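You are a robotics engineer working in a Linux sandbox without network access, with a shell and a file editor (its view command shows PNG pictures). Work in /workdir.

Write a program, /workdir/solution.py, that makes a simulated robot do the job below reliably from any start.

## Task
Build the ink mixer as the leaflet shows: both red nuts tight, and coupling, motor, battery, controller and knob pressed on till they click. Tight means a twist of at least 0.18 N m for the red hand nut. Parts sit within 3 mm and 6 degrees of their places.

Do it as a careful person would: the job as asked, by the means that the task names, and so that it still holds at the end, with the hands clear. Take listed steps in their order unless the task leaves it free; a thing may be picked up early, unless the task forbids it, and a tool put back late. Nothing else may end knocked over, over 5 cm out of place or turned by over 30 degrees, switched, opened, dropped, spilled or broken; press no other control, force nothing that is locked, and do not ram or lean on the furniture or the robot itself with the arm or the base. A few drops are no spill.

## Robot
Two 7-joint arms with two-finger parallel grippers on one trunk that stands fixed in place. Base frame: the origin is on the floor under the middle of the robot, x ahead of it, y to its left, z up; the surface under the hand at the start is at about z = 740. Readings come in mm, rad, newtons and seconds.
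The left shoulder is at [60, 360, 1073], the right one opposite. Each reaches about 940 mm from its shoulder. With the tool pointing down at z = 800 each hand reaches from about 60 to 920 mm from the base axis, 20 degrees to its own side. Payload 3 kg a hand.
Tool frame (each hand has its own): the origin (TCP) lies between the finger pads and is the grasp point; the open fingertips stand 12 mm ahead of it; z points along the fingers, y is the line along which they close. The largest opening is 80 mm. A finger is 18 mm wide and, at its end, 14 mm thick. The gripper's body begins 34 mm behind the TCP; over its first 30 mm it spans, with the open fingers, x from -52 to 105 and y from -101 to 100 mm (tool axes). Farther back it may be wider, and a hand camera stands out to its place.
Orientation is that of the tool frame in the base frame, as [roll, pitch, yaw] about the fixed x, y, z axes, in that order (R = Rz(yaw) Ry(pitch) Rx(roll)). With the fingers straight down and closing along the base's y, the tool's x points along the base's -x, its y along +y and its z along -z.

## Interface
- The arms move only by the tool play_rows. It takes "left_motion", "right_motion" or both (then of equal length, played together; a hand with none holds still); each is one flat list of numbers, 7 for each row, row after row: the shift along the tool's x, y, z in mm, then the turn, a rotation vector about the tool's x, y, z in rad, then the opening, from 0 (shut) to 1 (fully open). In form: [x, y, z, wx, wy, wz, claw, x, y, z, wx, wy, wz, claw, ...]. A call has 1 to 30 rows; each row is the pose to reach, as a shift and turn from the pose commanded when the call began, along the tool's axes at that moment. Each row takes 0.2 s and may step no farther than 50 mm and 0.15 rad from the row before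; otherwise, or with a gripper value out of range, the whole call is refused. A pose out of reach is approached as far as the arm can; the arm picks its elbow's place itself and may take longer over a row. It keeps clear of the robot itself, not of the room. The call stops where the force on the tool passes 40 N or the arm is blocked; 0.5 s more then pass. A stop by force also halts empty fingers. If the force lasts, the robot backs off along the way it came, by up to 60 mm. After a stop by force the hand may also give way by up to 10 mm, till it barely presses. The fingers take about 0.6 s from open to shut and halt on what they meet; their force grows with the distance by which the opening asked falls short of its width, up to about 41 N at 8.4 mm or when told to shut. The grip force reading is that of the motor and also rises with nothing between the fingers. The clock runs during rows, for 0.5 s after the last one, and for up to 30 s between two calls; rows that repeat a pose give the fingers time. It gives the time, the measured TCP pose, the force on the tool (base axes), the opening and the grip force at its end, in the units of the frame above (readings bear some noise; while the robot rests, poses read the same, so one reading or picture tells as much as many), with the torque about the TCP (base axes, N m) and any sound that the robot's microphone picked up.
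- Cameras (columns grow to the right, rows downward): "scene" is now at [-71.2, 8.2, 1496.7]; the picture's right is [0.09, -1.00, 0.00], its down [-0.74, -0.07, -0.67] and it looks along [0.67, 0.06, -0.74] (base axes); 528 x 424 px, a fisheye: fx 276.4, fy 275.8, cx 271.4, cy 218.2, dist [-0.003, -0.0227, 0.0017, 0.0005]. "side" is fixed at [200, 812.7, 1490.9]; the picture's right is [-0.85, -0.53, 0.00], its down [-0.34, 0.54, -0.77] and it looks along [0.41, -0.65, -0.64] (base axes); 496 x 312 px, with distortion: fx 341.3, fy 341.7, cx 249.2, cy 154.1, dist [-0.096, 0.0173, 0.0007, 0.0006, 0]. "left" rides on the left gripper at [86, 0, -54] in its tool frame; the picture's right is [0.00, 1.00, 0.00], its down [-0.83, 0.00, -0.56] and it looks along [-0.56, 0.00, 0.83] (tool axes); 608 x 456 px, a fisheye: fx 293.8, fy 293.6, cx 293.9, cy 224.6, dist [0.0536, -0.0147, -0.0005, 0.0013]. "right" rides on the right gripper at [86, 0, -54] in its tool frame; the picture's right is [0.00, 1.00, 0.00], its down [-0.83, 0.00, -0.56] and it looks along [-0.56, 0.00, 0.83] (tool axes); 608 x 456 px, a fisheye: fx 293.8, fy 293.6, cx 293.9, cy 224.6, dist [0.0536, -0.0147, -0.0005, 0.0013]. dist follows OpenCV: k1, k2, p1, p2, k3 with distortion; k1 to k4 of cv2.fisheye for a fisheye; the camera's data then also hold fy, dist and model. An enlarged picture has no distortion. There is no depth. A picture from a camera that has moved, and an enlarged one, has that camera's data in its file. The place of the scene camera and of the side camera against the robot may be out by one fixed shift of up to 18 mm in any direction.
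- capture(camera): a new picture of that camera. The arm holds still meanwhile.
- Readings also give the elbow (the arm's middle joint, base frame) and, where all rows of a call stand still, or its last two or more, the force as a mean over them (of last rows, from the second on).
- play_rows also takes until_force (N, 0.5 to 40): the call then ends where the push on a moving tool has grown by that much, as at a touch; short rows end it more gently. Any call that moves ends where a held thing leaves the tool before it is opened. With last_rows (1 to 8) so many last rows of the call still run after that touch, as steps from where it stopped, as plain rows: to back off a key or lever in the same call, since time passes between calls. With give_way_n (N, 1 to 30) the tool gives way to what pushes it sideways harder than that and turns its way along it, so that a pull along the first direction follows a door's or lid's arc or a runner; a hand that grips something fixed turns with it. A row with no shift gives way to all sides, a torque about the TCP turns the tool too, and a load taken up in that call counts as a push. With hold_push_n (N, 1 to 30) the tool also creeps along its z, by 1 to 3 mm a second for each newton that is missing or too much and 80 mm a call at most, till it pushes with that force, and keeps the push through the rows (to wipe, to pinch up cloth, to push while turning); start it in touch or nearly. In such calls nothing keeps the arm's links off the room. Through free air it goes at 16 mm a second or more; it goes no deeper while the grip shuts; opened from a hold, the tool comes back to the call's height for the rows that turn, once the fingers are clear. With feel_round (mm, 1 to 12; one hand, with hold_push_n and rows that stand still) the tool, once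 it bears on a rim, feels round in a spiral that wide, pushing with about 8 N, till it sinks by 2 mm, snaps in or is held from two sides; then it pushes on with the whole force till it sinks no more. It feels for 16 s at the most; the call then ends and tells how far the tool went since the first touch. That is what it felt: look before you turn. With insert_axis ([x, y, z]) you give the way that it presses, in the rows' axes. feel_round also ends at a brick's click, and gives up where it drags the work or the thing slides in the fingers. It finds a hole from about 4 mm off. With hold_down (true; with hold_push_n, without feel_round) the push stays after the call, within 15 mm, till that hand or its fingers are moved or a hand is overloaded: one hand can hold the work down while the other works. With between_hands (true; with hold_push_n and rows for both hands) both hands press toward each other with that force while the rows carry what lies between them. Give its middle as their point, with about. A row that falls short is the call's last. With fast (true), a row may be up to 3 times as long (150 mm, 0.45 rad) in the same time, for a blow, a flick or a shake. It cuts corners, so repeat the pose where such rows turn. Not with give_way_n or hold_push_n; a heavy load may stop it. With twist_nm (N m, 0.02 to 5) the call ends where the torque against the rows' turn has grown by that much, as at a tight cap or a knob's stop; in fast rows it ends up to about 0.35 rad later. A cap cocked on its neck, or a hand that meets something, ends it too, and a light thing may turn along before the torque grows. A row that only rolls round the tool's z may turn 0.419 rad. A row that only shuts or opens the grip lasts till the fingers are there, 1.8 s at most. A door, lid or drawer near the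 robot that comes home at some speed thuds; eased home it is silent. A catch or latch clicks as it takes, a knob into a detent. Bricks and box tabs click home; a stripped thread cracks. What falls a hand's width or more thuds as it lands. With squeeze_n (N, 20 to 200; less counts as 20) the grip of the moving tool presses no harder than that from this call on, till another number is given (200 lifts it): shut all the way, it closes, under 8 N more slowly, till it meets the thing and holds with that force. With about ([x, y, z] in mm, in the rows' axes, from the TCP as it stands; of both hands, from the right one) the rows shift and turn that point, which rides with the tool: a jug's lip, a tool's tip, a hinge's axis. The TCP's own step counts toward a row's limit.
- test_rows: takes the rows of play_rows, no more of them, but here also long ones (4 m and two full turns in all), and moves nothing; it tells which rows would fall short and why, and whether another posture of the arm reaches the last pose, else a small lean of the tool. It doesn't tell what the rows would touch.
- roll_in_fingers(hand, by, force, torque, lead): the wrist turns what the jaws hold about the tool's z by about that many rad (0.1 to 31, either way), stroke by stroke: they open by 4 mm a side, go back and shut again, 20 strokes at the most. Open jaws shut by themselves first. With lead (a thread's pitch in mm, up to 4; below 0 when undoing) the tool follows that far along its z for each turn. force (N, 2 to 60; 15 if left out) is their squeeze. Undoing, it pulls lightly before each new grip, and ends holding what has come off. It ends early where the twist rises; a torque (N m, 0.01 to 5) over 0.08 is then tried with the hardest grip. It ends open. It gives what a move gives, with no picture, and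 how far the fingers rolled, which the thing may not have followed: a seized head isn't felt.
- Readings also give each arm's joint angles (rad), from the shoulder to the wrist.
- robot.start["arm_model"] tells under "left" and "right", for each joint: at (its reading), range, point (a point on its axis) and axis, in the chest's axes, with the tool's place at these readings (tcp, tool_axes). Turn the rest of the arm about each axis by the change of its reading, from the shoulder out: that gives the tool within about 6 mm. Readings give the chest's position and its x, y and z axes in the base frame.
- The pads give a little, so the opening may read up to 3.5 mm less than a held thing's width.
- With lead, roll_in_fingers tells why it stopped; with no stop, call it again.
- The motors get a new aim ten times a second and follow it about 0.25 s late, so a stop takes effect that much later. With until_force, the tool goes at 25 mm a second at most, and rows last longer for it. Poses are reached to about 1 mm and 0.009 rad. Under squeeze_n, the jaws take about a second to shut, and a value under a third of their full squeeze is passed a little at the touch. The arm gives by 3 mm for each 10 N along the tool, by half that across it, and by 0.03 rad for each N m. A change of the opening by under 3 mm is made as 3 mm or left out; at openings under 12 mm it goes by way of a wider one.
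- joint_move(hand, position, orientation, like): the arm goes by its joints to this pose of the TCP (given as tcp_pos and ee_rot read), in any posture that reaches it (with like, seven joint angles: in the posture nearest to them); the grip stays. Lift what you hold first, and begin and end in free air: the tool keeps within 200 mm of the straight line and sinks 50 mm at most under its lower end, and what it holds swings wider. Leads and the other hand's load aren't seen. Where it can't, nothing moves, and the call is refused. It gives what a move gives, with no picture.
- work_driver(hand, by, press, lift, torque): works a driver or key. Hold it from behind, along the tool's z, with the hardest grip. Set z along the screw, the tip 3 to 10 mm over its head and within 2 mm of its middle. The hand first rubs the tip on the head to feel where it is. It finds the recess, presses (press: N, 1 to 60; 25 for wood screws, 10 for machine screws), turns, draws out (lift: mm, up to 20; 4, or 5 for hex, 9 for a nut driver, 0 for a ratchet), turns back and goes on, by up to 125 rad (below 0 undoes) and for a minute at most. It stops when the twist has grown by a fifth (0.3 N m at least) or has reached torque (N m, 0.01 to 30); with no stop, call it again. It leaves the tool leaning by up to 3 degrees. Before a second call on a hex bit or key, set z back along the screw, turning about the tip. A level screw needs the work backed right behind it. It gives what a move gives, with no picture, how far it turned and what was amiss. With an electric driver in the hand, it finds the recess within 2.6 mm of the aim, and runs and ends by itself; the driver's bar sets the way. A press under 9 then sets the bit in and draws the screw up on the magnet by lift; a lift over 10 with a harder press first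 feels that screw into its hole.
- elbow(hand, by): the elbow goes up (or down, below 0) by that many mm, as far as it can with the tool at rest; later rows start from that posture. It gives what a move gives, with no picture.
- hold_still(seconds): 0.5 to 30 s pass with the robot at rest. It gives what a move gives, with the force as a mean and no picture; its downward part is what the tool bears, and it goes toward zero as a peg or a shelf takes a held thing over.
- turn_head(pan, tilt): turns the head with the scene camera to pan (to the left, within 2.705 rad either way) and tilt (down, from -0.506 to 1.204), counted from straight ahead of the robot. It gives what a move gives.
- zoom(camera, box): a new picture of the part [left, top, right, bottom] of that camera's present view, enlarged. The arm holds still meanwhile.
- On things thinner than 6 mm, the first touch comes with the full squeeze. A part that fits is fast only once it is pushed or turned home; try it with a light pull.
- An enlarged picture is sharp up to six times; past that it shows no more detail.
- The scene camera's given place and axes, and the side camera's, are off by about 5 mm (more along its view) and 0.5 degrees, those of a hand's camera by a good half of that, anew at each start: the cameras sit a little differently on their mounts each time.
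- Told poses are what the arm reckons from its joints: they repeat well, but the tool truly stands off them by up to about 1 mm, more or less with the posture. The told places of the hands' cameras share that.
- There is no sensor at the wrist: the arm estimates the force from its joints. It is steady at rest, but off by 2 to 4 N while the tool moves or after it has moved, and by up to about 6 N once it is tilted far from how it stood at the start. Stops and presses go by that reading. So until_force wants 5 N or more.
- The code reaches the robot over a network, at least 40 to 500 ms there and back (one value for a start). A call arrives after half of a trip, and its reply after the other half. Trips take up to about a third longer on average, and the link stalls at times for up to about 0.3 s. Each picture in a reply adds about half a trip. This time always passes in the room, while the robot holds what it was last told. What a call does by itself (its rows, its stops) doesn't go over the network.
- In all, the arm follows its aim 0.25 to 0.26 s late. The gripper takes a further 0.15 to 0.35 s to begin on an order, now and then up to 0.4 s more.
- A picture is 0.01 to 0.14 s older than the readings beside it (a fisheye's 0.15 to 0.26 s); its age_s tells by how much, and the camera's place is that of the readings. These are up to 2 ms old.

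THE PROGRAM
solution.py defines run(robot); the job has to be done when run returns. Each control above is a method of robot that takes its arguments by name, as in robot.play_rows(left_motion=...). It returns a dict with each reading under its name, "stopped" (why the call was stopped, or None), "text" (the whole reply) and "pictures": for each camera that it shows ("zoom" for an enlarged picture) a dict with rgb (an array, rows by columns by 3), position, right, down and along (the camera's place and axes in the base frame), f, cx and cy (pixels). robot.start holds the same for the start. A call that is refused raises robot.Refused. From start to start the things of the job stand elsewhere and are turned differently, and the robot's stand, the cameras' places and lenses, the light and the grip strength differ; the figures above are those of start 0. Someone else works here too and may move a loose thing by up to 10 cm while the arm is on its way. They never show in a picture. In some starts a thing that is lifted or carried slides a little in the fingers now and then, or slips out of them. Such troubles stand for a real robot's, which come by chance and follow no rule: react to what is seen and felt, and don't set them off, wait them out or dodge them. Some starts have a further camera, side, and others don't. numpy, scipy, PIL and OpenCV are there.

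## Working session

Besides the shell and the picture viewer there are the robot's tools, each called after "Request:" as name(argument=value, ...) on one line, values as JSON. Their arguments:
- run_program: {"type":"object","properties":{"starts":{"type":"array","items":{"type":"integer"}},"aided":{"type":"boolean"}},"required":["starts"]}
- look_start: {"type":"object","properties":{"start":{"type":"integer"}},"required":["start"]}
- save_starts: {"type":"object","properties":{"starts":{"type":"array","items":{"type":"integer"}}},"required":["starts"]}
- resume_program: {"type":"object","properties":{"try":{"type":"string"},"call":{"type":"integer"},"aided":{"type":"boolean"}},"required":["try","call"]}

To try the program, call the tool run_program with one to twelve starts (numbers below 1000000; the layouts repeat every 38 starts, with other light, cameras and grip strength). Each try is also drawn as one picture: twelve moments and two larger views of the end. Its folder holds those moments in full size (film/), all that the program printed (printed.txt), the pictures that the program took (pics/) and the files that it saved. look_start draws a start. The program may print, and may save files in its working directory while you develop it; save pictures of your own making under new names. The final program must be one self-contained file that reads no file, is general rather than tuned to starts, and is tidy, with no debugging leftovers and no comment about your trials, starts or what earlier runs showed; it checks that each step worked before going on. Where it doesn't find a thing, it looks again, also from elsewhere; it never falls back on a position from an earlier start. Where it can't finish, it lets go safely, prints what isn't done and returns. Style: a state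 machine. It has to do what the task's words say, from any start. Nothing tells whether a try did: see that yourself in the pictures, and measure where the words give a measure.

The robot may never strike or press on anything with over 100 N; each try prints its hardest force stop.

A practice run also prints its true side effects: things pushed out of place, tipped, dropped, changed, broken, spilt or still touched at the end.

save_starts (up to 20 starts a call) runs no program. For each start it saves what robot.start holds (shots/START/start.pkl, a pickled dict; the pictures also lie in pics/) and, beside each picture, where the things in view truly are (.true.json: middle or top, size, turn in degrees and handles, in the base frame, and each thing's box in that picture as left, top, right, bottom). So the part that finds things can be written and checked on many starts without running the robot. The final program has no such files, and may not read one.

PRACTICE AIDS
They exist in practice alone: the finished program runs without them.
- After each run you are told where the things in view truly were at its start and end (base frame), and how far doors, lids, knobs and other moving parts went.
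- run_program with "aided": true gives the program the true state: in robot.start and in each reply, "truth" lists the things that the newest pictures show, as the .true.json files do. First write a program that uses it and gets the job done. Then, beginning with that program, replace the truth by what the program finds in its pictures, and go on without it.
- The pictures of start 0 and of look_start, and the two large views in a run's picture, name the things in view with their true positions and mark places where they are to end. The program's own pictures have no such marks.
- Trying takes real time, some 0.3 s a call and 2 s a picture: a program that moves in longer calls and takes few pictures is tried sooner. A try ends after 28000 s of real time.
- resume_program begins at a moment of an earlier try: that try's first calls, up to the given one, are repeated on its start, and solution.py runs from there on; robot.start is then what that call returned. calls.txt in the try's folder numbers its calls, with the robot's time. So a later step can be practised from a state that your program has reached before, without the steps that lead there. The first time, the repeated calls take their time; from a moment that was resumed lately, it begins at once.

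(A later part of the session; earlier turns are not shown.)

```bash
cd /workdir; free -m; df -h . /tmp | cat; ls runs | tail -30; python3 dev/sum.py 025
```

```text
               total        used        free      shared  buff/cache   available
Mem:            3984         364        3613          13         229        3620
Swap:              0           0           0
Filesystem      Size  Used Avail Use% Mounted on
/dev/vda        252G  3.5G   78G   5% /
/dev/vda        252G  3.5G   78G   5% /
014_start0
015_start0
016_start0
017_start0
018_start0
019_start0
020_start0
021_start0
022_start1
022_start2
022_start3
022_start6
023_start39
023_start40
023_start52
023_start64
024_start42
024_start51
024_start55
024_start60
024_start63
024_start75
025_start81
025_start83
025_start84
025_start87
025_start88
025_start91
025_start92
025_start94
025_start81 t0  
025_start83 t1679 DRAW_STAND@27 FORCE DRAW_STAND@39 beak@67 padd@102 lid@124 spac@148 brid@191 f bush@216 nut@239 f coup@294 f moto@318 S batt@360 S f cont@411 knob@444 FINISH@474 
025_start84 t0  
025_start87 t0  
025_start88 t0  
025_start91 t2089 DRAW_STAND@27 FORCE DRAW_STAND@39 beak@67 padd@97 S SLIP heard:thud short431 PUT_BACK@125 DROPPED@125 SEARCH@125 SLIP short503 PUT_BACK@147 DROPPED@147 SEARCH@147 S SLIP short569 PUT_BACK@185 DROPPED@185 SEARCH@185 lid@233 SLIP PUT_BACK@247 DROPPED@247 SEARCH@247 SEARCH@256 spac@308 SLIP short364 PUT_BACK@344 DROPPED@344 SEARCH@344 brid@374 bush@398 nut@422 coup@474 f moto@498 S batt@539 S f cont@585 knob@620 FINISH@651 
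025_start92 t0  
025_start94 t0  
```

```bash
cd /workdir; wc -l src/*; cat dev/mk.sh; cat dev/bk.sh; cat dev/hook.py; cat dev/sum.py; du -sh runs; ps aux --sort=-%mem | head
```

```text
   110 src/00_head.py
   210 src/10_shapes.py
   150 src/15_parts.py
   339 src/20_vision.py
   258 src/25_bench.py
   242 src/30_arm.py
   245 src/40_plan.py
    95 src/45_scout.py
   412 src/50_job.py
  2061 total
#!/bin/bash
# dev/mk.sh [run call [stop-after-part]]: build solution.py with the hook, resuming from a snapshot
cd /workdir; dev/bk.sh dev/hook.py
if [ -n "$2" ]; then sed -i "s/^RESUME = None  #R/RESUME = ('$1', $2)/" solution.py; fi
if [ -n "$3" ]; then sed -i "s/^STOP = None/STOP = '$3'/" solution.py; fi
python3 -c "import ast;ast.parse(open('solution.py').read())"
sed -i 's/^def run(robot):$/def run(robot):/' solution.py
#!/bin/bash
# keep a copy of the sources, then build
d=/workdir/bak/$(date +%d_%H%M%S); mkdir -p $d; cp /workdir/src/*.py $d/; cat /workdir/src/*.py $@ > /workdir/solution.py


# ---- development hook (never part of the final program)
import pickle, time, os, types
RESUME = None  #R
_STD = ("time:", "left_", "right_", "chest", "head pan", "left joints", "right joints")
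_n = [0]
import builtins
def _log(*a, **k):
    with open('log.txt', 'a') as f: builtins.print(*a, file=f)
_pics = []
_call = Link.call
def _r(a, k=1): return np.round(np.asarray(a, float), k).tolist()
import re
def _short(t): return re.sub(r"; the commanded pose[^|]*", "", t.replace("the force on the tool changed by as much as was asked", "TOUCH")).replace("stopped in row", "row")
def _logged(self, control, **kw):
    before = self.reply
    r = _call(self, control, **kw); _n[0] += 1
    extra = [l for l in r["text"].splitlines() if l.strip() and not l.startswith(_STD + ("stops so far",))]
    opts = {k: v for k, v in kw.items() if not k.endswith("motion") and k != "insert_axis"}
    side = kw.get("hand") or ("left" if "left_motion" in kw else "right")
    if r["stopped"] == "refused": _log("     REFUSED", control, r["text"][:200])
    if control not in ("zoom", "capture") and (opts or r["stopped"] or extra):
        _log("     #%d %s %s at %s F%s w%.1f %s" % (_n[0], side[0], " ".join("%s=%s" % (k[:5], v) for k, v in opts.items()), _r(r[side + "_tcp_pos"]), _r(r[side + "_ft_force"], 0), r[side + "_gripper_width"], _short(" | ".join(extra))[:420]))
    if control not in ("zoom", "capture"): _post.append((_n[0], control, side, r[side + "_joint angles"], r[side + "_elbow"], r[side + "_tcp_pos"], r[side + "_ee_rot"]))
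    return r
_post = []
Link.call = _logged
_pinit = Picture.__init__
def _pi(self, data, camera, blinds=()):
    _pinit(self, data, camera, blinds); self.n = _n[0]; self.raw = {k: v for k, v in data.items() if k != "rgb"}
Picture.__init__ = _pi
def _fs(f): return "%s L%.1f sh%.2f ev%.0f sc%.2f" % (_r(f.frame[:3, 3]), np.degrees(lean(f.frame)), f.share, f.evidence, f.score) if f.frame is not None else "-"
_recs = []
def _bench(B): return dict(clutter=B.clutter, top=B.top, stand=B.stand.frame, fix=[(t.name, t.frame) for t in B.fixtures], parts=[{k: v for k, v in p.__dict__.items() if k not in ("kind", "shape")} for p in B.parts])
def _pp(P): return [dict(n=p.n, raw=p.raw, mount=p.camera.mount, grey=p.camera.grey, blinds=[f for _, f in p.blinds]) for p in P]
def _wrap(cls, name, show, pics):
    f = getattr(cls, name)
    def g(self, *a, **k):
        B = self if isinstance(self, Bench) else self.bench
        rec = dict(what=name, n=_n[0], bench=_bench(B), pics=_pp(pics(a)))
        before = {id(t): t.frame for t in B.things()}; before["hold"] = getattr(self, "hold", None)
        if a and isinstance(a[0], Thing): rec["part"] = B.parts.index(a[0])
        if name == "measure_hold": rec.update(part=B.parts.index(self.part), hold=self.hold, tool=self.arm.tool)
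        k7[0] = "turns" in k
        r = f(self, *a, **k); rec["after"] = _bench(B); _recs.append(rec)
        if name == "recognise": rec["best"] = r[0].frame
        _log("    ", name, [p["n"] for p in rec["pics"]], show(self, a, r, before)); return r
    setattr(cls, name, g)
_fit = fit; _last = [None]
def fit(*a, **k):
    _last[0] = _fit(*a, **k); _lasts.append(_last[0]); del _lasts[:-7]; return _last[0]
_lasts, k7 = [], [False]
_wrap(Bench, "recognise", lambda s, a, r, b: _fs(r[0]) + " rival " + _fs(r[1]), lambda a: a[1])
_wrap(Bench, "track_mixer", lambda s, a, r, b: "%s sh%.2f d%s rot%s" % (r, max(f.share for f in _lasts[-7 if len(_lasts) > 6 and k7[0] else -1:]), _r((s.stand.frame - b[id(s.stand)])[:3, 3]), _r(1000 * vector_of(s.stand.frame @ inverse(b[id(s.stand)])), 0)), lambda a: a[0])
_wrap(Builder, "measure_hold", lambda s, a, r, b: "%s sh%.2f d%s rot%s" % (r, _fit(s.part.shape, s.part.frame, a[:1], (0.7,)).share, _r(place(s.hold, s.part.shape.centre) - place(b["hold"], s.part.shape.centre)), _r(1000 * vector_of(s.hold @ inverse(b["hold"])), 0)), lambda a: a[:1])
_seen = [None]; _inspect = Scout.inspect
def _insp(self, *a):
    _seen[0] = _inspect(self, *a); return _seen[0]
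Scout.inspect = _insp
_travel = Arm.travel
def _trav(self, target, *a, **k):
    r = _travel(self, target, *a, **k)
    if not r: _log("     TRAVEL SHORT", self.side, "miss %.0f" % self.misses(target), "to", _r(target[:3, 3], 0), "tilt %.0f" % tilt_of(target), "joints", _r(self.reading("joint angles"), 2))
    return r
Arm.travel = _trav
_wrap(Bench, "tune", lambda s, a, r, b: "%s sh%.2f d%s" % (r, _last[0].share, _r((s.stand.frame - b[id(s.stand)])[:3, 3])), lambda a: a[1])
_wrap(Bench, "review", lambda s, a, r, b: "", lambda a: a[1])
_wrap(Bench, "read_survey", lambda s, a, r, b: r, lambda a: a[0])
def _snap(J, state):
    return dict(state=state.__name__, n=_n[0], bench=_bench(J.bench), arms=[(a.camera.mount, a.camera.grey, a.opening) for a in J.planner.arms],
                step=J.steps.index(J.step) if J.step else None, part=J.steps.index(J.step) if J.step else None, tries={(J.steps.index(s) if s else None, k): v for (s, k), v in J.tries.items()}, shun=J.shun, drawn=J.drawn, hold=J.hold, staging=J.staging, origin=J.origin, reviewed=J.reviewed, flags=[(s.fast, s.shaken) for s in J.steps], failed=list(J.planner.failed),
                arm=J.planner.arms.index(J.arm) if J.arm else None,
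                move=J.move and (J.planner.arms.index(J.move.arm), J.move.grasp, J.move.grip.__dict__, J.move.goal))
def _restore(J, s):
    B, d, A = J.bench, s["bench"], J.planner.arms
    B.clutter, B.top, B.stand.frame = d["clutter"], d["top"], d["stand"]; B.fixtures = [Thing(*t) for t in d["fix"]]
    for p, v in zip(B.parts, d["parts"]): p.__dict__.update(v)
    for a, v in zip(A, s["arms"]): a.camera.mount, a.camera.grey, a.opening = v
    J.step = None if s["step"] is None else J.steps[s["step"]]; J.shun, J.drawn = s.get("shun"), s.get("drawn", s["step"] is not None)
    J.tries, J.hold, J.staging = Counter({(None if k[0] is None else J.steps[k[0]], k[1]): v for k, v in s["tries"].items() if isinstance(k, tuple)}), s["hold"], s["staging"]; J.arm = None if s["arm"] is None else A[s["arm"]]
    J.origin, J.reviewed, J.planner.failed = s.get("origin"), s.get("reviewed", False), s.get("failed", [])
    for t, v in zip(J.steps, s.get("flags", [(t.part.fitted, False) for t in J.steps])): t.fast, t.shaken = v
    if s["move"]: J.move = Move(A[s["move"][0]], s["move"][1], types.SimpleNamespace(**s["move"][2]), s["move"][3])
    _n[0] = s["n"]
    return getattr(J, s["state"])
def run(robot):
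    first, snaps = robot.start, []
    if RESUME:
        saved = pickle.load(open("/workdir/runs/%s/dev.pkl" % RESUME[0], "rb")); first = saved["first"]
        J = Builder(types.SimpleNamespace(start=first)); J.link.robot, J.link.reply = robot, robot.start
        snaps = [s for s in saved["snaps"] if s["n"] <= RESUME[1]]
        s = [s for s in snaps if s["n"] == RESUME[1]][0]; state = _restore(J, s); snaps = [s for s in snaps if s["n"] < RESUME[1]]
    else:
        J = Builder(robot); state = J.survey
    try:
        while state:
            snaps.append(_snap(J, state)); name = state.__name__
            if name == "next_step" and STOP and J.step and J.step.name == STOP: break
            _log("[%d] t%.0f %s %s" % (_n[0], J.link.reply["time"], name, J.part.name if J.step else ""), flush=True)
            state = state()
            if name == "plan" and not J.move: _log("     NO PLAN")
            if name == "plan" and J.move:
                m = J.move; T = J.part.frame @ m.grasp; E = m.goal @ m.grasp
                _log("     %s %s w%d z%.0f tilt %.0f->%.0f lean %.0f->%.0f to %s" % ("STAGE" if J.staging else "SEAT", m.arm.side, m.grip.width, m.grasp[2, 3], tilt_of(T) * np.sign(T[2, 0]), tilt_of(E) * np.sign(E[2, 0]), np.degrees(lean(J.part.frame)), np.degrees(lean(m.goal)), _r(m.goal[:2, 3], 0)))
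            if name == "check" and J.step.part.frame is not None:
                _log("     seat error", _r(local(J.seat(J.step, J.step.socket), J.step.part.frame[:3, 3])), _fs(_seen[0]) if _seen[0] else None, "fast" * J.step.fast)
            if name in ("survey", "search"):
                _log("     found", " ".join("%s%s" % (p.name[:3], "?" if p.frame is None else "(%.0f,%.0f L%.0f)" % (*p.middle[:2], np.degrees(lean(p.frame)))) for p in J.bench.parts if not p.fitted))
            if name in ("survey", "tune_cameras"):
                _log("     mounts", [(_r(a.camera.mount[:3, 3]), _r(1000 * vector_of(a.camera.mount), 0)) for a in J.planner.arms], "stand", _r(J.bench.stand.frame[:3, 3]))
    finally:
        pickle.dump(dict(first={k: v for k, v in first.items()}, snaps=snaps, recs=_recs, post=_post), open("dev.pkl", "wb"))
STOP = None
"""sum.py RUN...: states in short and whatever was out of the ordinary"""
import sys,glob,re
for pat in sys.argv[1:]:
  for run in sorted(glob.glob(f'/workdir/runs/{pat}*')):
    try: L=open(run+'/log.txt').read().splitlines()
    except FileNotFoundError: print(run,'no log'); continue
    out=[]; cur=''; n=0
    for l in L:
        m=re.match(r'\[(\d+)\] t(\d+) (\w+) ?(\w*)',l)
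        if m:
            n,t,s,p=m.groups()
            if s=='locate' and p!=cur: cur=p; out.append(f'{p[:4]}@{n}')
            if s=='set_down': out.append('S')
            elif s not in('locate','plan','pick','carry','insert','release','check','next_step','press','screw','survey','tune_cameras','review','clear_lane'): out.append(f'{s.upper()}@{n}')
            if s=='carry' and last=='insert': out.append(f'RETRY@{n}')
            if s=='locate' and last=='check': out.append(f'BAD@{n}')
            last=s; continue
        if 'feel_=' in l: out.append('f')
        if 'TRAVEL SHORT' in l: out.append('short'+re.search(r'miss (\d+)',l)[1])
        for key,tag in(('leant on','LEANT'),('REFUSED','REFUSED'),('NO PLAN','NOPLAN'),('left the tool','SLIP'),('blocked','BLOCKED'),('passed its limit','FORCE'),('out of reach','REACH'),('like=','UNTWIST')):
            if key in l: out.append(tag)
        m=re.search(r'heard: ([^|]*)',l)
        if m and m[1].strip()!='snap': out.append('heard:'+m[1].strip())
        m=re.search(r'measure_hold.* d\[(.*?)\] rot\[(.*?)\]',l)
        if m:
            d=max(abs(float(x)) for x in m[1].split(',')); r=max(abs(float(x)) for x in m[2].split(','))
            if d>2.5 or r>60: out.append(f'slid{d:.0f}/{r:.0f}')
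        if re.search(r'(measure_hold|track_mixer|tune ).*False',l): out.append(l.split()[0][:5]+'False')
    err=open(run+'/printed.txt').read().strip().splitlines()[-1:] 
    print(run.split('/')[-1],f't{t}',' '.join(out),err or '')
1.9G	runs
USER       PID %CPU %MEM    VSZ   RSS TTY      STAT START   TIME COMMAND
root         1  0.3  0.3  66164 13692 ?        S<Ll Jan01   1:30 /process_api --firecracker-init --addr 0.0.0.0:2024 --max-ws-buffer-size 32768 --block-local-connections --log-vsock-port 5002 --control-vsock-port 5001 --listen-vsock-port 2024 --tcp-readiness-only --auth-required
agent    32240  0.0  0.1   7112  4232 ?        R    04:17   0:00 ps aux --sort=-%mem
agent      450  0.0  0.0   6044  3488 ?        Ss   Jan01   0:00 bash /dev/fd/3
agent    32231  0.0  0.0   6044  3256 ?        S    04:17   0:00 bash /dev/fd/3
agent    32241  0.0  0.0   7696  3208 ?        S    04:17   0:00 head
agent    32232  0.0  0.0   5784  2896 ?        S    04:17   0:00 bash /dev/fd/3
root         2  0.0  0.0      0     0 ?        S    Jan01   0:00 [kthreadd]
```

```bash
cd /workdir; ls -la runs/025_start81 runs/025_start83; cat src/00_head.py src/10_shapes.py
```

```text
runs/025_start81:
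total 132
drwxr-xr-x  4 agent agent   4096 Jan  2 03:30 .
drwxr-xr-x 56 agent agent   4096 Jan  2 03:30 ..
drwxr-xr-x  2 agent agent   4096 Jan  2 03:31 .link
-rw-r--r--  1 agent agent    104 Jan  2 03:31 log.txt
drwxr-xr-x  2 agent agent   4096 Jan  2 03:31 pics
-rw-r--r--  1 agent agent      0 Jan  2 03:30 printed.txt
-rw-r--r--  1 agent agent 111712 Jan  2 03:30 solution.py

runs/025_start83:
total 8912
drwxr-xr-x  4 agent agent    4096 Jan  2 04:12 .
drwxr-xr-x 56 agent agent    4096 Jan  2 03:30 ..
-rw-r--r--  1 agent agent    9947 Jan  1  1970 calls.txt
-rw-r--r--  1 agent agent 7766491 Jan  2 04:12 dev.pkl
drwxr-xr-x  2 agent agent    4096 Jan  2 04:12 film
-rw-r--r--  1 agent agent 1174162 Jan  1  1970 film.png
-rw-r--r--  1 agent agent   21973 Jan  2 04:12 log.txt
drwxr-xr-x  2 agent agent   12288 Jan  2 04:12 pics
-rw-r--r--  1 agent agent       0 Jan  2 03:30 printed.txt
-rw-r--r--  1 agent agent  111712 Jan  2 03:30 solution.py
"""Builds the ink mixer as its leaflet shows.

Every part is found by fitting its edges to pictures of the hand cameras. A part that lies
tipped or out of reach is first stood on a free spot of the table. It is then carried over its
place, measured in the fingers, set in by feel and checked in a new picture.
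Lengths are in mm, angles in rad and poses 4 x 4 matrices in the base frame.
"""
import re
from collections import Counter
from functools import cached_property

import cv2
import numpy as np
from scipy.ndimage import grey_dilation
from scipy.spatial import cKDTree
from scipy.spatial.transform import Rotation

TABLE = 740.0
BOARD = 748.0
UP = np.array([0.0, 0.0, 1.0])


# ------------------------------------------------------------------ poses

def pose(position=(0, 0, 0), rotation=None):
    result = np.eye(4)
    result[:3, 3] = position
    if rotation is not None:
        result[:3, :3] = rotation
    return result


def turn(axis, angle):
    return pose(rotation=Rotation.from_euler(axis, angle).as_matrix())


def shift(x=0.0, y=0.0, z=0.0):
    return pose((x, y, z))


def rotation_of(vector):
    return cv2.Rodrigues(np.asarray(vector, float))[0]


def vector_of(rotation):
    return Rotation.from_matrix(rotation[..., :3, :3]).as_rotvec()


def inverse(frame):
    return np.linalg.inv(frame)


def place(frame, points):
    """Points given in a frame, as seen from outside it."""
    return points @ frame[:3, :3].T + frame[:3, 3]


def local(frame, points):
    """Points as seen from a frame."""
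    return (points - frame[:3, 3]) @ frame[:3, :3]


def length(vectors):
    return np.sqrt((np.asarray(vectors) ** 2).sum(-1))


def unit(vectors):
    return vectors / (length(vectors)[..., None] + 1e-12)


def dot(a, b):
    return (a * b).sum(-1)


def gaps(points, others):
    """How far each point is from the nearest of some others, seen from above."""
    return cKDTree(others[:, :2]).query(points[:, :2])[0]


def wrap(angle, period=2 * np.pi):
    return (angle + period / 2) % period - period / 2


def heading(vector):
    return np.arctan2(vector[..., 1], vector[..., 0])


def lean(frame):
    """The angle between a frame's z axis and the vertical."""
    return np.arccos(np.clip(frame[..., 2, 2], -1, 1))


def swing(a, b):
    """The smallest rotation that takes direction a to direction b."""
    axis = np.cross(a, b)
    if length(axis) < 1e-9:
        axis = np.cross(a, (1.0, 0.0, 0.0) if abs(a[0]) < 0.9 else (0.0, 1.0, 0.0))
    return rotation_of(unit(axis) * np.arccos(np.clip(dot(a, b), -1, 1)))


def upright(frame, pivot):
    """A frame turned about a pivot till its z axis is vertical."""
    return nudged(frame, np.r_[0, 0, 0, vector_of(swing(frame[:3, 2], UP))], pivot)


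def nudged(frame, step, pivot):
    """A frame shifted by step[:3] and turned by step[3:] about a pivot."""
    rotation = rotation_of(step[3:])
    return pose(pivot + step[:3] - rotation @ pivot, rotation) @ frame


# ------------------------------------------------------------------ shapes

def spiral(count):
    """Directions spread evenly over the sphere."""
    z, angle = (np.arange(count) + 0.5) * 2 / count - 1, np.arange(count) * 2.39996
    return np.c_[np.sqrt(1 - z * z) * np.cos(angle), np.sqrt(1 - z * z) * np.sin(angle), z]


SIGHTS = spiral(300)


class Solid:
    """An upright prism: round for one size, square-cornered for two, with a like hole.

    lobes is (count, depth) for a wavy outline. Edges are rounded by bevel.
    """

    def __init__(self, size, z, hole=None, at=(0, 0), bevel=0.5, lobes=None, seen=True):
        self.round = np.isscalar(size)
        self.half = np.array(size, float) / 2
        self.hole = None if hole is None else np.array(hole, float) / 2
        self.low, self.high = z
        self.at = np.array(at, float)
        self.bevel, self.lobes, self.seen = bevel, lobes, seen

    def outline(self, half, lobes, spacing):
        """Points round a cross-section, with their outward normals."""
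        if self.round:
            count, depth = lobes or (0, 0)
            steps = max(16, int(2 * np.pi * half / spacing))
            angle = (np.arange(steps) + 0.5) * 2 * np.pi / steps
            radius = half - depth * (1 - np.cos(count * angle)) / 2
            normal = angle + np.arctan(depth * count * np.sin(count * angle) / 2 / radius)
            return (radius[:, None] * np.c_[np.cos(angle), np.sin(angle)],
                    np.c_[np.cos(normal), np.sin(normal)])
        points, normals = [], []
        for axis in (0, 1):
            steps = max(2, int(2 * half[1 - axis] / spacing))
            along = (np.arange(steps) + 0.5) * 2 / steps - 1
            for side in (-1, 1):
                normal = side * np.eye(2)[axis]
                points.append((normal + np.outer(along, np.eye(2)[1 - axis])) * half)
                normals.append(np.tile(normal, (steps, 1)))
        return np.vstack(points), np.vstack(normals)

    def creases(self, spacing):
        """Rows of a point on an edge, the normals of its two faces and its rounding."""
        rows = []
        for half, lobes, out in ((self.half, self.lobes, 1), (self.hole, None, -1)):
            if half is None:
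                continue
            points, normals = self.outline(half, lobes, spacing)
            for z, face in ((self.low, -1), (self.high, 1)):
                rows += [(*(p + self.at), z, *(out * n), 0, 0, 0, face, self.bevel)
                         for p, n in zip(points, normals)]
        if not self.round:
            rows += [(*(self.at + self.half * (x, y)), z, x, 0, 0, 0, y, 0, self.bevel)
                     for z in self.heights(spacing) for x in (-1, 1) for y in (-1, 1)]
        return rows

    def flanks(self, spacing):
        """Rows of a point on the axis and a signed radius: a round wall's two contours."""
        if not self.round or self.lobes:
            return []
        return [(*self.at, z, side * self.half) for z in self.heights(spacing) for side in (-1, 1)]

    def heights(self, spacing):
        steps = max(1, int((self.high - self.low) / spacing))
        return self.low + (np.arange(steps) + 0.5) * (self.high - self.low) / steps

    def sideways(self, flat, half):
        if self.round:
            return np.hypot(flat[..., 0], flat[..., 1]) - half
        x, y = np.abs(flat[..., 0]) - half[0], np.abs(flat[..., 1]) - half[1]
        return np.where((x > 0) & (y > 0), np.hypot(x, y), np.maximum(x, y))

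    def distance(self, points):
        """How far points are outside the solid; negative inside."""
        flat = points[..., :2] - self.at
        side = self.sideways(flat, self.half)
        if self.hole is not None:
            side = np.maximum(side, -self.sideways(flat, self.hole))
        end = np.maximum(self.low - points[..., 2], points[..., 2] - self.high)
        return np.where((side > 0) & (end > 0), np.hypot(side, end), np.maximum(side, end))

    def skin(self, spacing):
        """Points all over the solid's surface."""
        half = self.half * np.ones(2)
        spans = [(-half[0], half[0]), (-half[1], half[1]), (self.low, self.high)]
        grid = np.meshgrid(*[np.linspace(a, b, 2 + int((b - a) / spacing)) for a, b in spans])
        points = np.stack(grid, -1).reshape(-1, 3) + (*self.at, 0)
        return points[np.abs(self.distance(points) + 0.3 * spacing * self.round) <= 0.5 * spacing]

    def hides(self, points, eye, grow):
        """Whether the solid, grown by some mm, stands between each point and the eye."""
        start = points - (*self.at, 0)
        ray = eye - points + 1e-9
        first, last = np.zeros(len(points)), np.ones(len(points))
        slabs = [(2, self.low - grow, self.high + grow)]
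        if self.round:
            radius = self.half + grow - (self.lobes[1] if self.lobes else 0)
            square = dot(ray[:, :2], ray[:, :2])
            middle = -dot(start[:, :2], ray[:, :2]) / square
            span = middle ** 2 - (dot(start[:, :2], start[:, :2]) - radius ** 2) / square
            span = np.sign(span) * np.sqrt(np.abs(span))
            first, last = np.maximum(first, middle - span), np.minimum(last, middle + span)
        else:
            slabs += [(axis, -self.half[axis] - grow, self.half[axis] + grow) for axis in (0, 1)]
        for axis, low, high in slabs:
            a, b = (low - start[:, axis]) / ray[:, axis], (high - start[:, axis]) / ray[:, axis]
            first, last = np.maximum(first, np.minimum(a, b)), np.minimum(last, np.maximum(a, b))
        hidden = first < last
        if self.hole is not None:
            walls = [self.sideways(start + ray * t[:, None], self.hole - grow) for t in (first, last)]
            hidden &= np.maximum(*walls) > 0
        return hidden


class Shape:
    """A rigid thing made of solids, with sample points along its edges.

    mouths are the rims of drilled holes, as (x, y, z, diameter).
    """

    def __init__(self, *solids, mouths=(), spacing=1.5):
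        self.solids, self.spacing = solids, spacing
        seen = [solid for solid in solids if solid.seen]
        creases = []
        for solid in seen:
            rows = np.array(solid.creases(spacing))
            point, a, b = rows[:, :3], 0.1 * rows[:, 3:6], 0.1 * rows[:, 6:9]
            beside_a, beside_b, across = (
                sum((other.distance(point + step) < 0 for other in solids if other is not solid), np.zeros(len(rows))) > 0
                for step in (a - b, b - a, a + b))
            creases.append(rows[np.where(across, ~(beside_a & beside_b), ~(beside_a | beside_b))])
        for x, y, z, diameter in mouths:
            points, normals = Solid(diameter, (0, z)).outline(diameter / 2, None, spacing)
            creases.append([(*(p + (x, y)), z, *-n, 0, 0, 0, 1, 0.5) for p, n in zip(points, normals)])
        self.creases = np.vstack(creases)
        self.flanks = np.array([row for solid in seen for row in solid.flanks(spacing)]).reshape(-1, 4)
        self.points = np.array([(*(p + solid.at), z) for solid in solids
                                for p in solid.outline(solid.half, None, 5.0)[0]
                                for z in np.linspace(solid.low, solid.high, 2 + int((solid.high - solid.low) / 9))])
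        self.centre = (self.points.min(0) + self.points.max(0)) / 2
        self.radius = length(self.points - self.centre).max()
        random = np.random.default_rng(0).uniform(self.points.min(0), self.points.max(0), (4000, 3))
        self.inside = random[np.argsort(self.distance(random).clip(-2), kind="stable")[:12]]

    @cached_property
    def skin(self):
        return np.vstack([solid.skin(1.4) for solid in self.solids])

    @cached_property
    def sketches(self):
        """For each of the SIGHTS, a few edge points with their directions."""
        sketches = []
        for sight in SIGHTS:
            points, along, contour = self.edges(self.centre + (250 + self.radius) * sight)
            total = np.cumsum(length(np.cross(along, sight)) * np.where(contour, 1, 0.5))
            sketches.append(np.c_[points, along][np.searchsorted(total, (np.arange(48) + 0.5) / 48 * total[-1])])
        return np.array(sketches, np.float32)

    def distance(self, points):
        return np.min([solid.distance(points) for solid in self.solids], axis=0)

    def hides(self, points, eye, grow):
        return np.any([solid.hides(points, eye, grow) for solid in self.solids], axis=0)

    def edges(self, eye):
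        """The edges seen from an eye: points, directions and whether each bounds a surface."""
        corner, a, b, bevel = np.split(self.creases, (3, 6, 9), axis=1)
        sight = unit(eye - corner)
        faces_a, faces_b = dot(a, sight) > 0, dot(b, sight) > 0
        along, contour = np.cross(a, b), faces_a != faces_b
        out = unit(np.cross(along, sight))
        out = np.where(contour[:, None], out * np.sign(dot(out, a + b))[:, None], (a + b) * np.sqrt(0.5))
        front = faces_a | faces_b
        axis, radius = self.flanks[:, :3], self.flanks[:, 3:]
        away = length((eye - axis)[:, :2])[:, None] + 1e-9
        toward = (eye - axis) * (1, 1, 0) / away
        near = np.minimum(np.abs(radius) / away, 1)
        flank = axis + np.abs(radius) * near * toward + radius * np.sqrt(1 - near ** 2) * np.cross(UP, toward)
        points = np.vstack([(corner + bevel * (out - a - b))[front], flank])
        along = np.vstack([along[front], np.tile(UP, (len(flank), 1))])
        contour = np.r_[contour[front], np.ones(len(flank), bool)]
        free = ~self.hides(points + 0.3 * unit(eye - points), eye, -0.55)
        return points[free], along[free], contour[free]



class Group:
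    """Several (shape, frame) that move as one, as a shape in the first one's frame."""

    spacing = 2.5

    def __init__(self, members):
        self.members = [(shape, inverse(members[0][1]) @ frame) for shape, frame in members]
        self.centre, self.radius = members[0][0].centre, members[0][0].radius

    def edges(self, eye):
        edges = []
        for shape, frame in self.members:
            points, along, contour = shape.edges(local(frame, eye))
            points, free = place(frame, points), np.ones(len(points), bool)
            for other, there in self.members:
                if there is not frame:
                    free &= ~other.hides(local(there, points + 0.5 * unit(eye - points)), local(there, eye), -0.55)
            edges.append((points[free], along[free] @ frame[:3, :3].T, contour[free]))
        return [np.concatenate(column) for column in zip(*edges)]
```

```bash
cd /workdir; cat src/50_job.py
```

```text
# ------------------------------------------------------------------ the job

class Builder:
    """The job as a state machine: each state does one thing and returns the next state."""

    def __init__(self, robot):
        self.link, self.steps = Link(robot), leaflet()
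        self.bench = Bench([step.part for step in self.steps])
        self.planner = Planner(self.bench, [Arm(self.link, side) for side in ("left", "right")])
        self.scout = Scout(self.bench, self.planner)
        self.step = self.move = self.arm = self.hold = self.origin = self.shun = None
        self.staging = self.drawn = self.reviewed = False
        self.tries = Counter()

    def run(self):
        state = self.survey
        while state:
            state = state()

    @property
    def part(self):
        return self.step.part

    def count(self, what):
        """Counts one more try at something for this step."""
        self.tries[self.step, what] += 1
        return self.tries[self.step, what]

    def again(self, state, limit, otherwise=None):
        """A state once more, as long as this step has tries left for it."""
        return state if self.count(state.__name__) <= limit else otherwise or self.give_up

    def seat(self, step, on="stand"):
        """The upright pose of a step's part on the stand, or on one of the parts before it."""
        thing, origin = next(((s.part, s.seat) for s in self.steps if s.name == on), (self.bench.stand, 0))
        keyed = thing if thing.kind.period > 6 else self.bench.stand
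        return pose(place(thing.frame, step.seat - origin)) @ turn("z", heading(keyed.frame[:3, 0]))

    def done(self, step):
        """Whether a step's part was last seen in its place, and is fast there if it has to be."""
        seat, part = self.seat(step, step.socket), step.part
        error = local(seat, part.middle) - part.shape.centre
        askew = part.kind.angle(part.frame, seat) if part.kind.period > 3 else lean(part.frame)
        return length(error[:2]) < 2.6 and abs(error[2]) < 2.2 and askew < 0.09 and (step.fast or step.finish == "leave")

    # -------------------------------------------------------------- getting ready

    def survey(self):
        count = self.tries[None, "survey"]
        if not self.bench.read_survey(self.scout.survey((-40 * count, 50 * count))):
            return self.again(self.survey, 2)
        return self.next_step

    def next_step(self):
        self.listen()
        self.step = self.shun = None
        if not self.drawn:
            return self.clear_lane
        left = [step for step in self.steps if not step.part.fitted] or [step for step in self.steps if step.shaken]
        if not left:
            return self.finish if self.reviewed else self.review
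        self.step = left[0]
        return self.press_home if self.part.fitted else self.locate

    def in_the_way(self, points, margin):
        """The other steps whose loose parts lie near some points and may yet be moved, the nearest first."""
        near = {step: gaps(step.part.points, points).min() for step in self.steps
                if step.part in self.bench.loose() and step is not self.step and self.tries[step, "clear"] < 2}
        return sorted((step for step in near if near[step] < margin), key=near.get)

    def clear(self, step, points):
        """Turns to a step's part, to lay it down away from some points."""
        self.step, self.shun = step, points
        self.count("clear")
        return self.locate

    def clear_lane(self):
        """Takes away the parts that keep the stand from being drawn near, where that pays."""
        tool = self.planner.hook()[1]
        if tool is not None:
            lane, gain = self.planner.lane(tool)
            steps = self.in_the_way(lane, 25)
            if steps and gain > 2 * len(steps):
                return self.clear(steps[0], lane)
        return self.draw_stand

    def draw_stand(self):
        """Slides the stand to where both arms reach it, with the fingers hooked in its ring."""
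        (arm, tool), stand = self.planner.hook(), self.bench.stand
        shifts = () if tool is None else self.planner.stand_route(tool)[0]
        if len(shifts) < 4:
            return self.tune_cameras
        self.scout.call_up(arm)
        arm.travel(shift(z=120) @ tool, self.bench.relief(), opening=HOOK)
        seen = self.bench.track_mixer([arm.zoom(stand.points, 0)])
        if seen and arm.misses(shift(z=120) @ tool) < 6:
            hook = pose(place(stand.frame, RING), tool[:3, :3])
            if arm.move(shift(z=40) @ hook, pace=0.7) and arm.move(hook, until_force=10):
                arm.jaws(HOOK + 8)
                arm.jaws(HOOK + 15)
                before = arm.tool
                arm.play([pose(each) @ before for each in [*shifts[1:], shifts[-1], shifts[-1]]])
                self.bench.shift_mixer(pose((arm.tool - before)[:3, 3] * (1, 1, 0)))
                arm.jaws(HOOK)
            arm.lift(hook[2, 3] + 120 - arm.tool[2, 3], rest=2)
            seen = self.bench.track_mixer([arm.zoom(stand.points, 10)], reaches=(8, 4, 2, 1), turns=np.linspace(-0.3, 0.3, 7))
        if not seen and not self.scout.find_mixer():
            return self.give_up
        if length(place(stand.frame, RING) - tool[:3, 3] - shifts[-1]) < 30:
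            return self.tune_cameras
        self.planner.failed.append(tool)
        return self.again(self.draw_stand, 2, self.tune_cameras)

    def tune_cameras(self):
        self.drawn = self.scout.tune_cameras()
        if self.drawn:
            return self.next_step
        return self.again(self.draw_stand, 4) if self.scout.find_mixer() else self.give_up

    # -------------------------------------------------------------- fetching a part

    def locate(self):
        if self.part.frame is None or not self.scout.locate(self.part):
            return self.again(self.search, 8)
        self.part.fitted = self.done(self.step)
        return self.next_step if self.part.fitted else self.again(self.plan, 14)

    def search(self):
        """Looks round the part's last place, and if that is no help, over the whole table."""
        part, count = self.part, self.tries[self.step, "search"]
        if part.frame is None or count % 3 == 0:
            pictures = self.scout.survey((-25 * (count % 4), 40 * (count % 3 - 1)))
        else:
            pictures = self.scout.look_round(part)
        if count == 5:
            part.not_at = []
        self.bench.review(part, pictures)
        return self.next_step

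    def plan(self):
        """Finds a way to the part's seat, or else to a spot from where there will be one."""
        seat = self.seat(self.step, self.step.socket)
        self.move = self.planner.to_seat(self.step, seat) if self.shun is None else None
        self.staging = self.move is None
        if self.staging:
            self.move = self.planner.to_free_spot(self.part, seat, self.shun)
        if self.move:
            return self.pick
        return self.again(self.make_room, 4) if self.shun is None else self.next_step

    def make_room(self):
        """Turns to a loose neighbour of a part that can't be taken."""
        steps = self.in_the_way(self.part.points, 90)
        return self.clear(steps[0], self.part.points) if steps else self.again(self.search, 8)

    def pick(self):
        part, move = self.part, self.move
        self.arm = arm = move.arm
        self.scout.call_up(arm)
        opening = move.grip.width + 2 * PICK_GAP
        if not arm.travel(shift(z=40) @ part.frame @ move.grasp, self.bench.relief(), opening=opening):
            return self.pick_failed
        seen = fit(part.shape, part.frame, [arm.zoom(part.points)], (3, 1.5, 0.8), (5, 5, 0.3, 0.003, 0.003, 0.02),
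                   self.bench.others(part))
        if seen.share < 0.4:
            return self.pick_failed
        part.frame = self.origin = seen.frame
        grasp = part.frame @ move.grasp
        if not (arm.move(shift(z=12) @ grasp, until_force=10) and arm.move(grasp, rest=1, until_force=10)):
            return self.pick_failed
        error = inverse(arm.tool) @ grasp
        arm.jaws(0, squeeze_n=200)
        if abs(arm.width - move.grip.width + 1) > 3.5:
            arm.jaws(opening)
            return self.pick_failed
        self.hold = shift(error[0, 3], 0, error[2, 3]) @ turn("y", vector_of(error)[1]) @ inverse(move.grasp)
        if self.step.finish == "screw" and length((part.frame - self.seat(self.step))[:2, 3]) < 4:
            return self.unscrew
        arm.lift(20, pace=0.5)
        return self.set_down if self.staging else self.carry

    def pick_failed(self):
        self.planner.failed.append(self.part.frame @ self.move.grasp)
        self.arm.lift(40, pace=0.5)
        return self.locate if self.count("pick") % 2 else self.again(self.search, 8)

    def unscrew(self):
        """Takes a nut that sits badly off its post again."""
        for _ in range(5):
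            if self.link.call("roll_in_fingers", hand=self.arm.side, by=-31, lead=-LEAD, force=40)["stopped"]:
                break
        self.arm.jaws(0)
        return self.carry if self.arm.lift(20, pace=0.1, until_force=15) else self.release

    # -------------------------------------------------------------- carrying a part

    @property
    def holding(self):
        return self.arm.width > self.move.grip.width / 2

    def tool_for(self, frame):
        return frame @ inverse(self.hold)

    def bring(self, frame):
        """Carries the held part to a pose in free air. Tells whether it got there."""
        load = place(self.hold, self.part.shape.points)
        return self.holding and self.arm.travel(self.tool_for(frame), self.bench.relief(self.part), load) and self.holding

    def measure_hold(self, picture):
        """Refits the part in the fingers, where it may have slid or swung. Tells whether it was seen there."""
        tool, fits = self.arm.tool, []
        for slide in (0, 5, 10, 16):
            for angle in (0, -0.2, 0.2):
                seen = fit(self.part.shape, shift(z=-slide) @ tool @ turn("y", angle) @ self.hold, [picture], (4, 2, 1, 0.7),
                           (1.5, 0.15, 1.5, 0.004, 0.03, 0.004), axes=tool[:3, :3])
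                fits.append((seen.evidence - (3 + 0.02 * seen.extent) * bool(slide or angle), seen))
        seen = max(fits, key=lambda each: each[0])[1]
        if seen.share > 0.35:
            self.hold = inverse(tool) @ seen.frame
        self.part.frame = tool @ self.hold
        return seen.share > 0.35

    def let_go(self):
        self.part.frame = self.arm.tool @ self.hold
        self.arm.jaws(self.move.grip.width + 2 * RELEASE_GAP)
        self.hold = None
        self.arm.lift(30, pace=0.5)

    def lay(self, goal):
        """Lays the held part down by feel. Tells whether it could."""
        arm = self.arm
        if not self.bring(shift(z=25) @ goal):
            return False
        self.measure_hold(arm.zoom(place(arm.tool @ self.hold, self.part.shape.points)))
        if arm.move(self.tool_for(shift(z=5) @ goal), until_force=8):
            arm.move(self.tool_for(shift(z=-4) @ goal), pace=0.05, until_force=5)
        self.let_go()
        self.part.frame = goal
        return True

    def set_down(self):
        return self.next_step if self.lay(self.move.goal) else self.put_back

    def put_back(self):
        """Gives up this hold: the part goes back to where it lay, unless it has slipped out."""
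        if self.holding:
            self.planner.failed.append(self.move.goal @ self.move.grasp)
            if self.lay(self.origin):
                return self.locate
        return self.again(self.put_back, 6) if self.holding else self.dropped

    def dropped(self):
        below = self.arm.tool[:3, 3]
        self.part.frame, self.hold = shift(*below[:2], self.bench.relief(self.part).at(below)), None
        return self.again(self.search, 8)

    # -------------------------------------------------------------- fitting a part

    def goal(self, on):
        """The step's seat on a thing, turned as the held part will come."""
        seat, period = self.seat(self.step, on), self.part.kind.period
        spin = heading((inverse(seat) @ self.move.goal)[:3, 0])
        return seat @ turn("z", period * round(spin / period) if period > 3 else spin)

    def rim(self):
        """How far above its seat the part can first touch something."""
        return -self.bench.relief(self.part).grown(4).room(self.goal(self.step.guide)[None], self.part.shape.skin)[0]

    def carry(self):
        """Brings the part over its place and measures both in one picture."""
        arm, part, step = self.arm, self.part, self.step
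        heights = [self.rim() + 14]
        if step.seat[2] + heights[0] < 90:
            heights.insert(0, 135 - step.seat[2])
        for height in heights:
            if not self.bring(shift(z=height) @ self.goal(step.guide)):
                return self.put_back
            held = place(arm.tool @ self.hold, part.shape.points)
            picture = arm.zoom(np.vstack([held, held - 40 * UP]), 25)
            if not self.measure_hold(picture):
                return self.put_back
            if not self.bench.track_mixer([picture], [(part.shape, part.frame)]):
                return self.find_mixer
        end = self.tool_for(shift(z=step.drop) @ self.goal(step.socket))
        return self.insert if self.planner.allows(arm, end, part, arm.width + RELEASE_GAP) else self.put_back

    def find_mixer(self):
        if self.hold is not None and not self.lay(self.origin):
            return self.put_back
        return self.again(self.locate, 6) if self.scout.find_mixer() else self.give_up

    def lower(self, goal, slack):
        """Lowers the part to a goal, feeling for the way where it catches. Tells whether it got there."""
        arm = self.arm
        for feels_left in (2, 1, 0):
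            arm.move(self.tool_for(shift(z=-1) @ goal), until_force=7)
            if (arm.tool @ self.hold - goal)[2, 3] < slack:
                return True
            if not feels_left or not self.holding:
                return False
            arm.push(10, feel_round=4)
            goal = shift(*(arm.tool @ self.hold - goal)[:2, 3]) @ goal

    def insert(self):
        arm, step, rim = self.arm, self.step, self.rim()
        entry = self.goal(step.guide)
        slack = dict(leave=3 + step.drop, screw=rim - 1.5, press=rim - 2)[step.finish]
        self.listen()
        step.fast = False
        arm.move(self.tool_for(shift(z=rim + 4) @ entry), pace=0.1, rest=1, until_force=10)
        entered = step.guide == step.socket or self.lower(shift(z=rim - 14) @ entry, 3)
        if entered and self.lower(self.goal(step.socket), slack):
            return dict(leave=self.release, screw=self.screw, press=self.press)[step.finish]
        if not self.holding:
            return self.release
        arm.lift(max(rim + 10 - (arm.tool @ self.hold - entry)[2, 3], 10), pace=0.2)
        return self.carry if self.count("insert") % 3 else self.put_back

    def screw(self):
        """Turns the nut till the twist tells that it is tight, asking for a little less where the pads slip."""
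        for torque in (0.3, 0.3, 0.3, 0.29, 0.26, 0.23):
            stopped = self.link.call("roll_in_fingers", hand=self.arm.side, by=31, lead=LEAD, torque=torque)["stopped"]
            self.step.fast = "torque" in (stopped or "")
            if self.step.fast:
                break
        return self.release

    def listen(self, step=None):
        """Takes in the sounds heard so far: a click is a step's own, a pop may have been any pressed part."""
        for sound in self.link.sounds:
            if step:
                step.fast = sound != "pop"
            for each in self.steps:
                each.shaken |= sound == "pop" and each.finish == "press" and each.part.fitted
        self.link.sounds = []

    def bear_down(self):
        """Presses straight down till the part clicks, the second time harder."""
        for force in (30, 35):
            self.arm.lift(-24, pace=0.03, until_force=force)
            self.listen(self.step)
            if self.step.fast:
                break

    def press(self):
        self.bear_down()
        return self.release

    def release(self):
        self.let_go()
        self.part.frame = self.goal(self.step.socket)
        return self.check

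    def check(self):
        step, part = self.step, self.part
        found = self.scout.inspect(self.arm, part)
        if found is None:
            return self.again(self.check, 3) if self.scout.find_mixer() else self.give_up
        if found.share < (0.3 if step.fast else 0.4):
            part.fitted = False
            return self.locate
        part.frame, off = found.frame, (found.frame - self.seat(step, step.socket))[:3, 3]
        part.fitted = self.done(step)
        if part.fitted:
            return self.next_step
        if step.finish != "screw" and length(off[:2]) < 3 and off[2] < 10 and lean(part.frame) < 0.15:
            return self.again(self.press_home, 2, self.locate)
        return self.locate

    def press_home(self):
        """Presses on a part from above with the fingertips: lightly, unless it has to click."""
        self.step.shaken = False
        self.arm, tool = self.planner.press_point(self.part)
        if tool is None:
            return self.next_step if self.part.fitted else self.locate
        self.scout.call_up(self.arm)
        if self.arm.travel(shift(z=8) @ tool, self.bench.relief(), opening=HOOK):
            self.arm.lift(-16, pace=0.1, until_force=8)
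            if self.step.finish == "press":
                self.bear_down()
            self.arm.lift(30, pace=0.5)
        return self.check

    # -------------------------------------------------------------- ending

    def review(self):
        """Looks over the finished mixer. A part on top that isn't seen in its place is looked at again."""
        self.reviewed, motor = True, next(step.part for step in self.steps if step.name == "motor")
        pictures = self.scout.tour(self.planner.nearest(motor.middle), motor, 3, 200, 60)
        self.bench.track_mixer(pictures)
        for step in self.steps:
            if step.finish != "leave" and step.name != "coupling":
                part = step.part
                seen = appraise(part.kind, part.frame, pictures, self.bench.others(part), reaches=(2, 1))
                part.fitted = seen.views < 0.8 or seen.share > 0.4 and length((seen.frame - part.frame)[:3, 3]) < 2.5
        return self.next_step

    def give_up(self):
        if self.hold is not None and self.holding:
            self.lay(self.origin)
        print("Not done:", ", ".join(step.name for step in self.steps if not step.part.fitted))
        return self.finish

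    def finish(self):
        self.scout.call_up(None)
        return None


def run(robot):
    Builder(robot).run()
```

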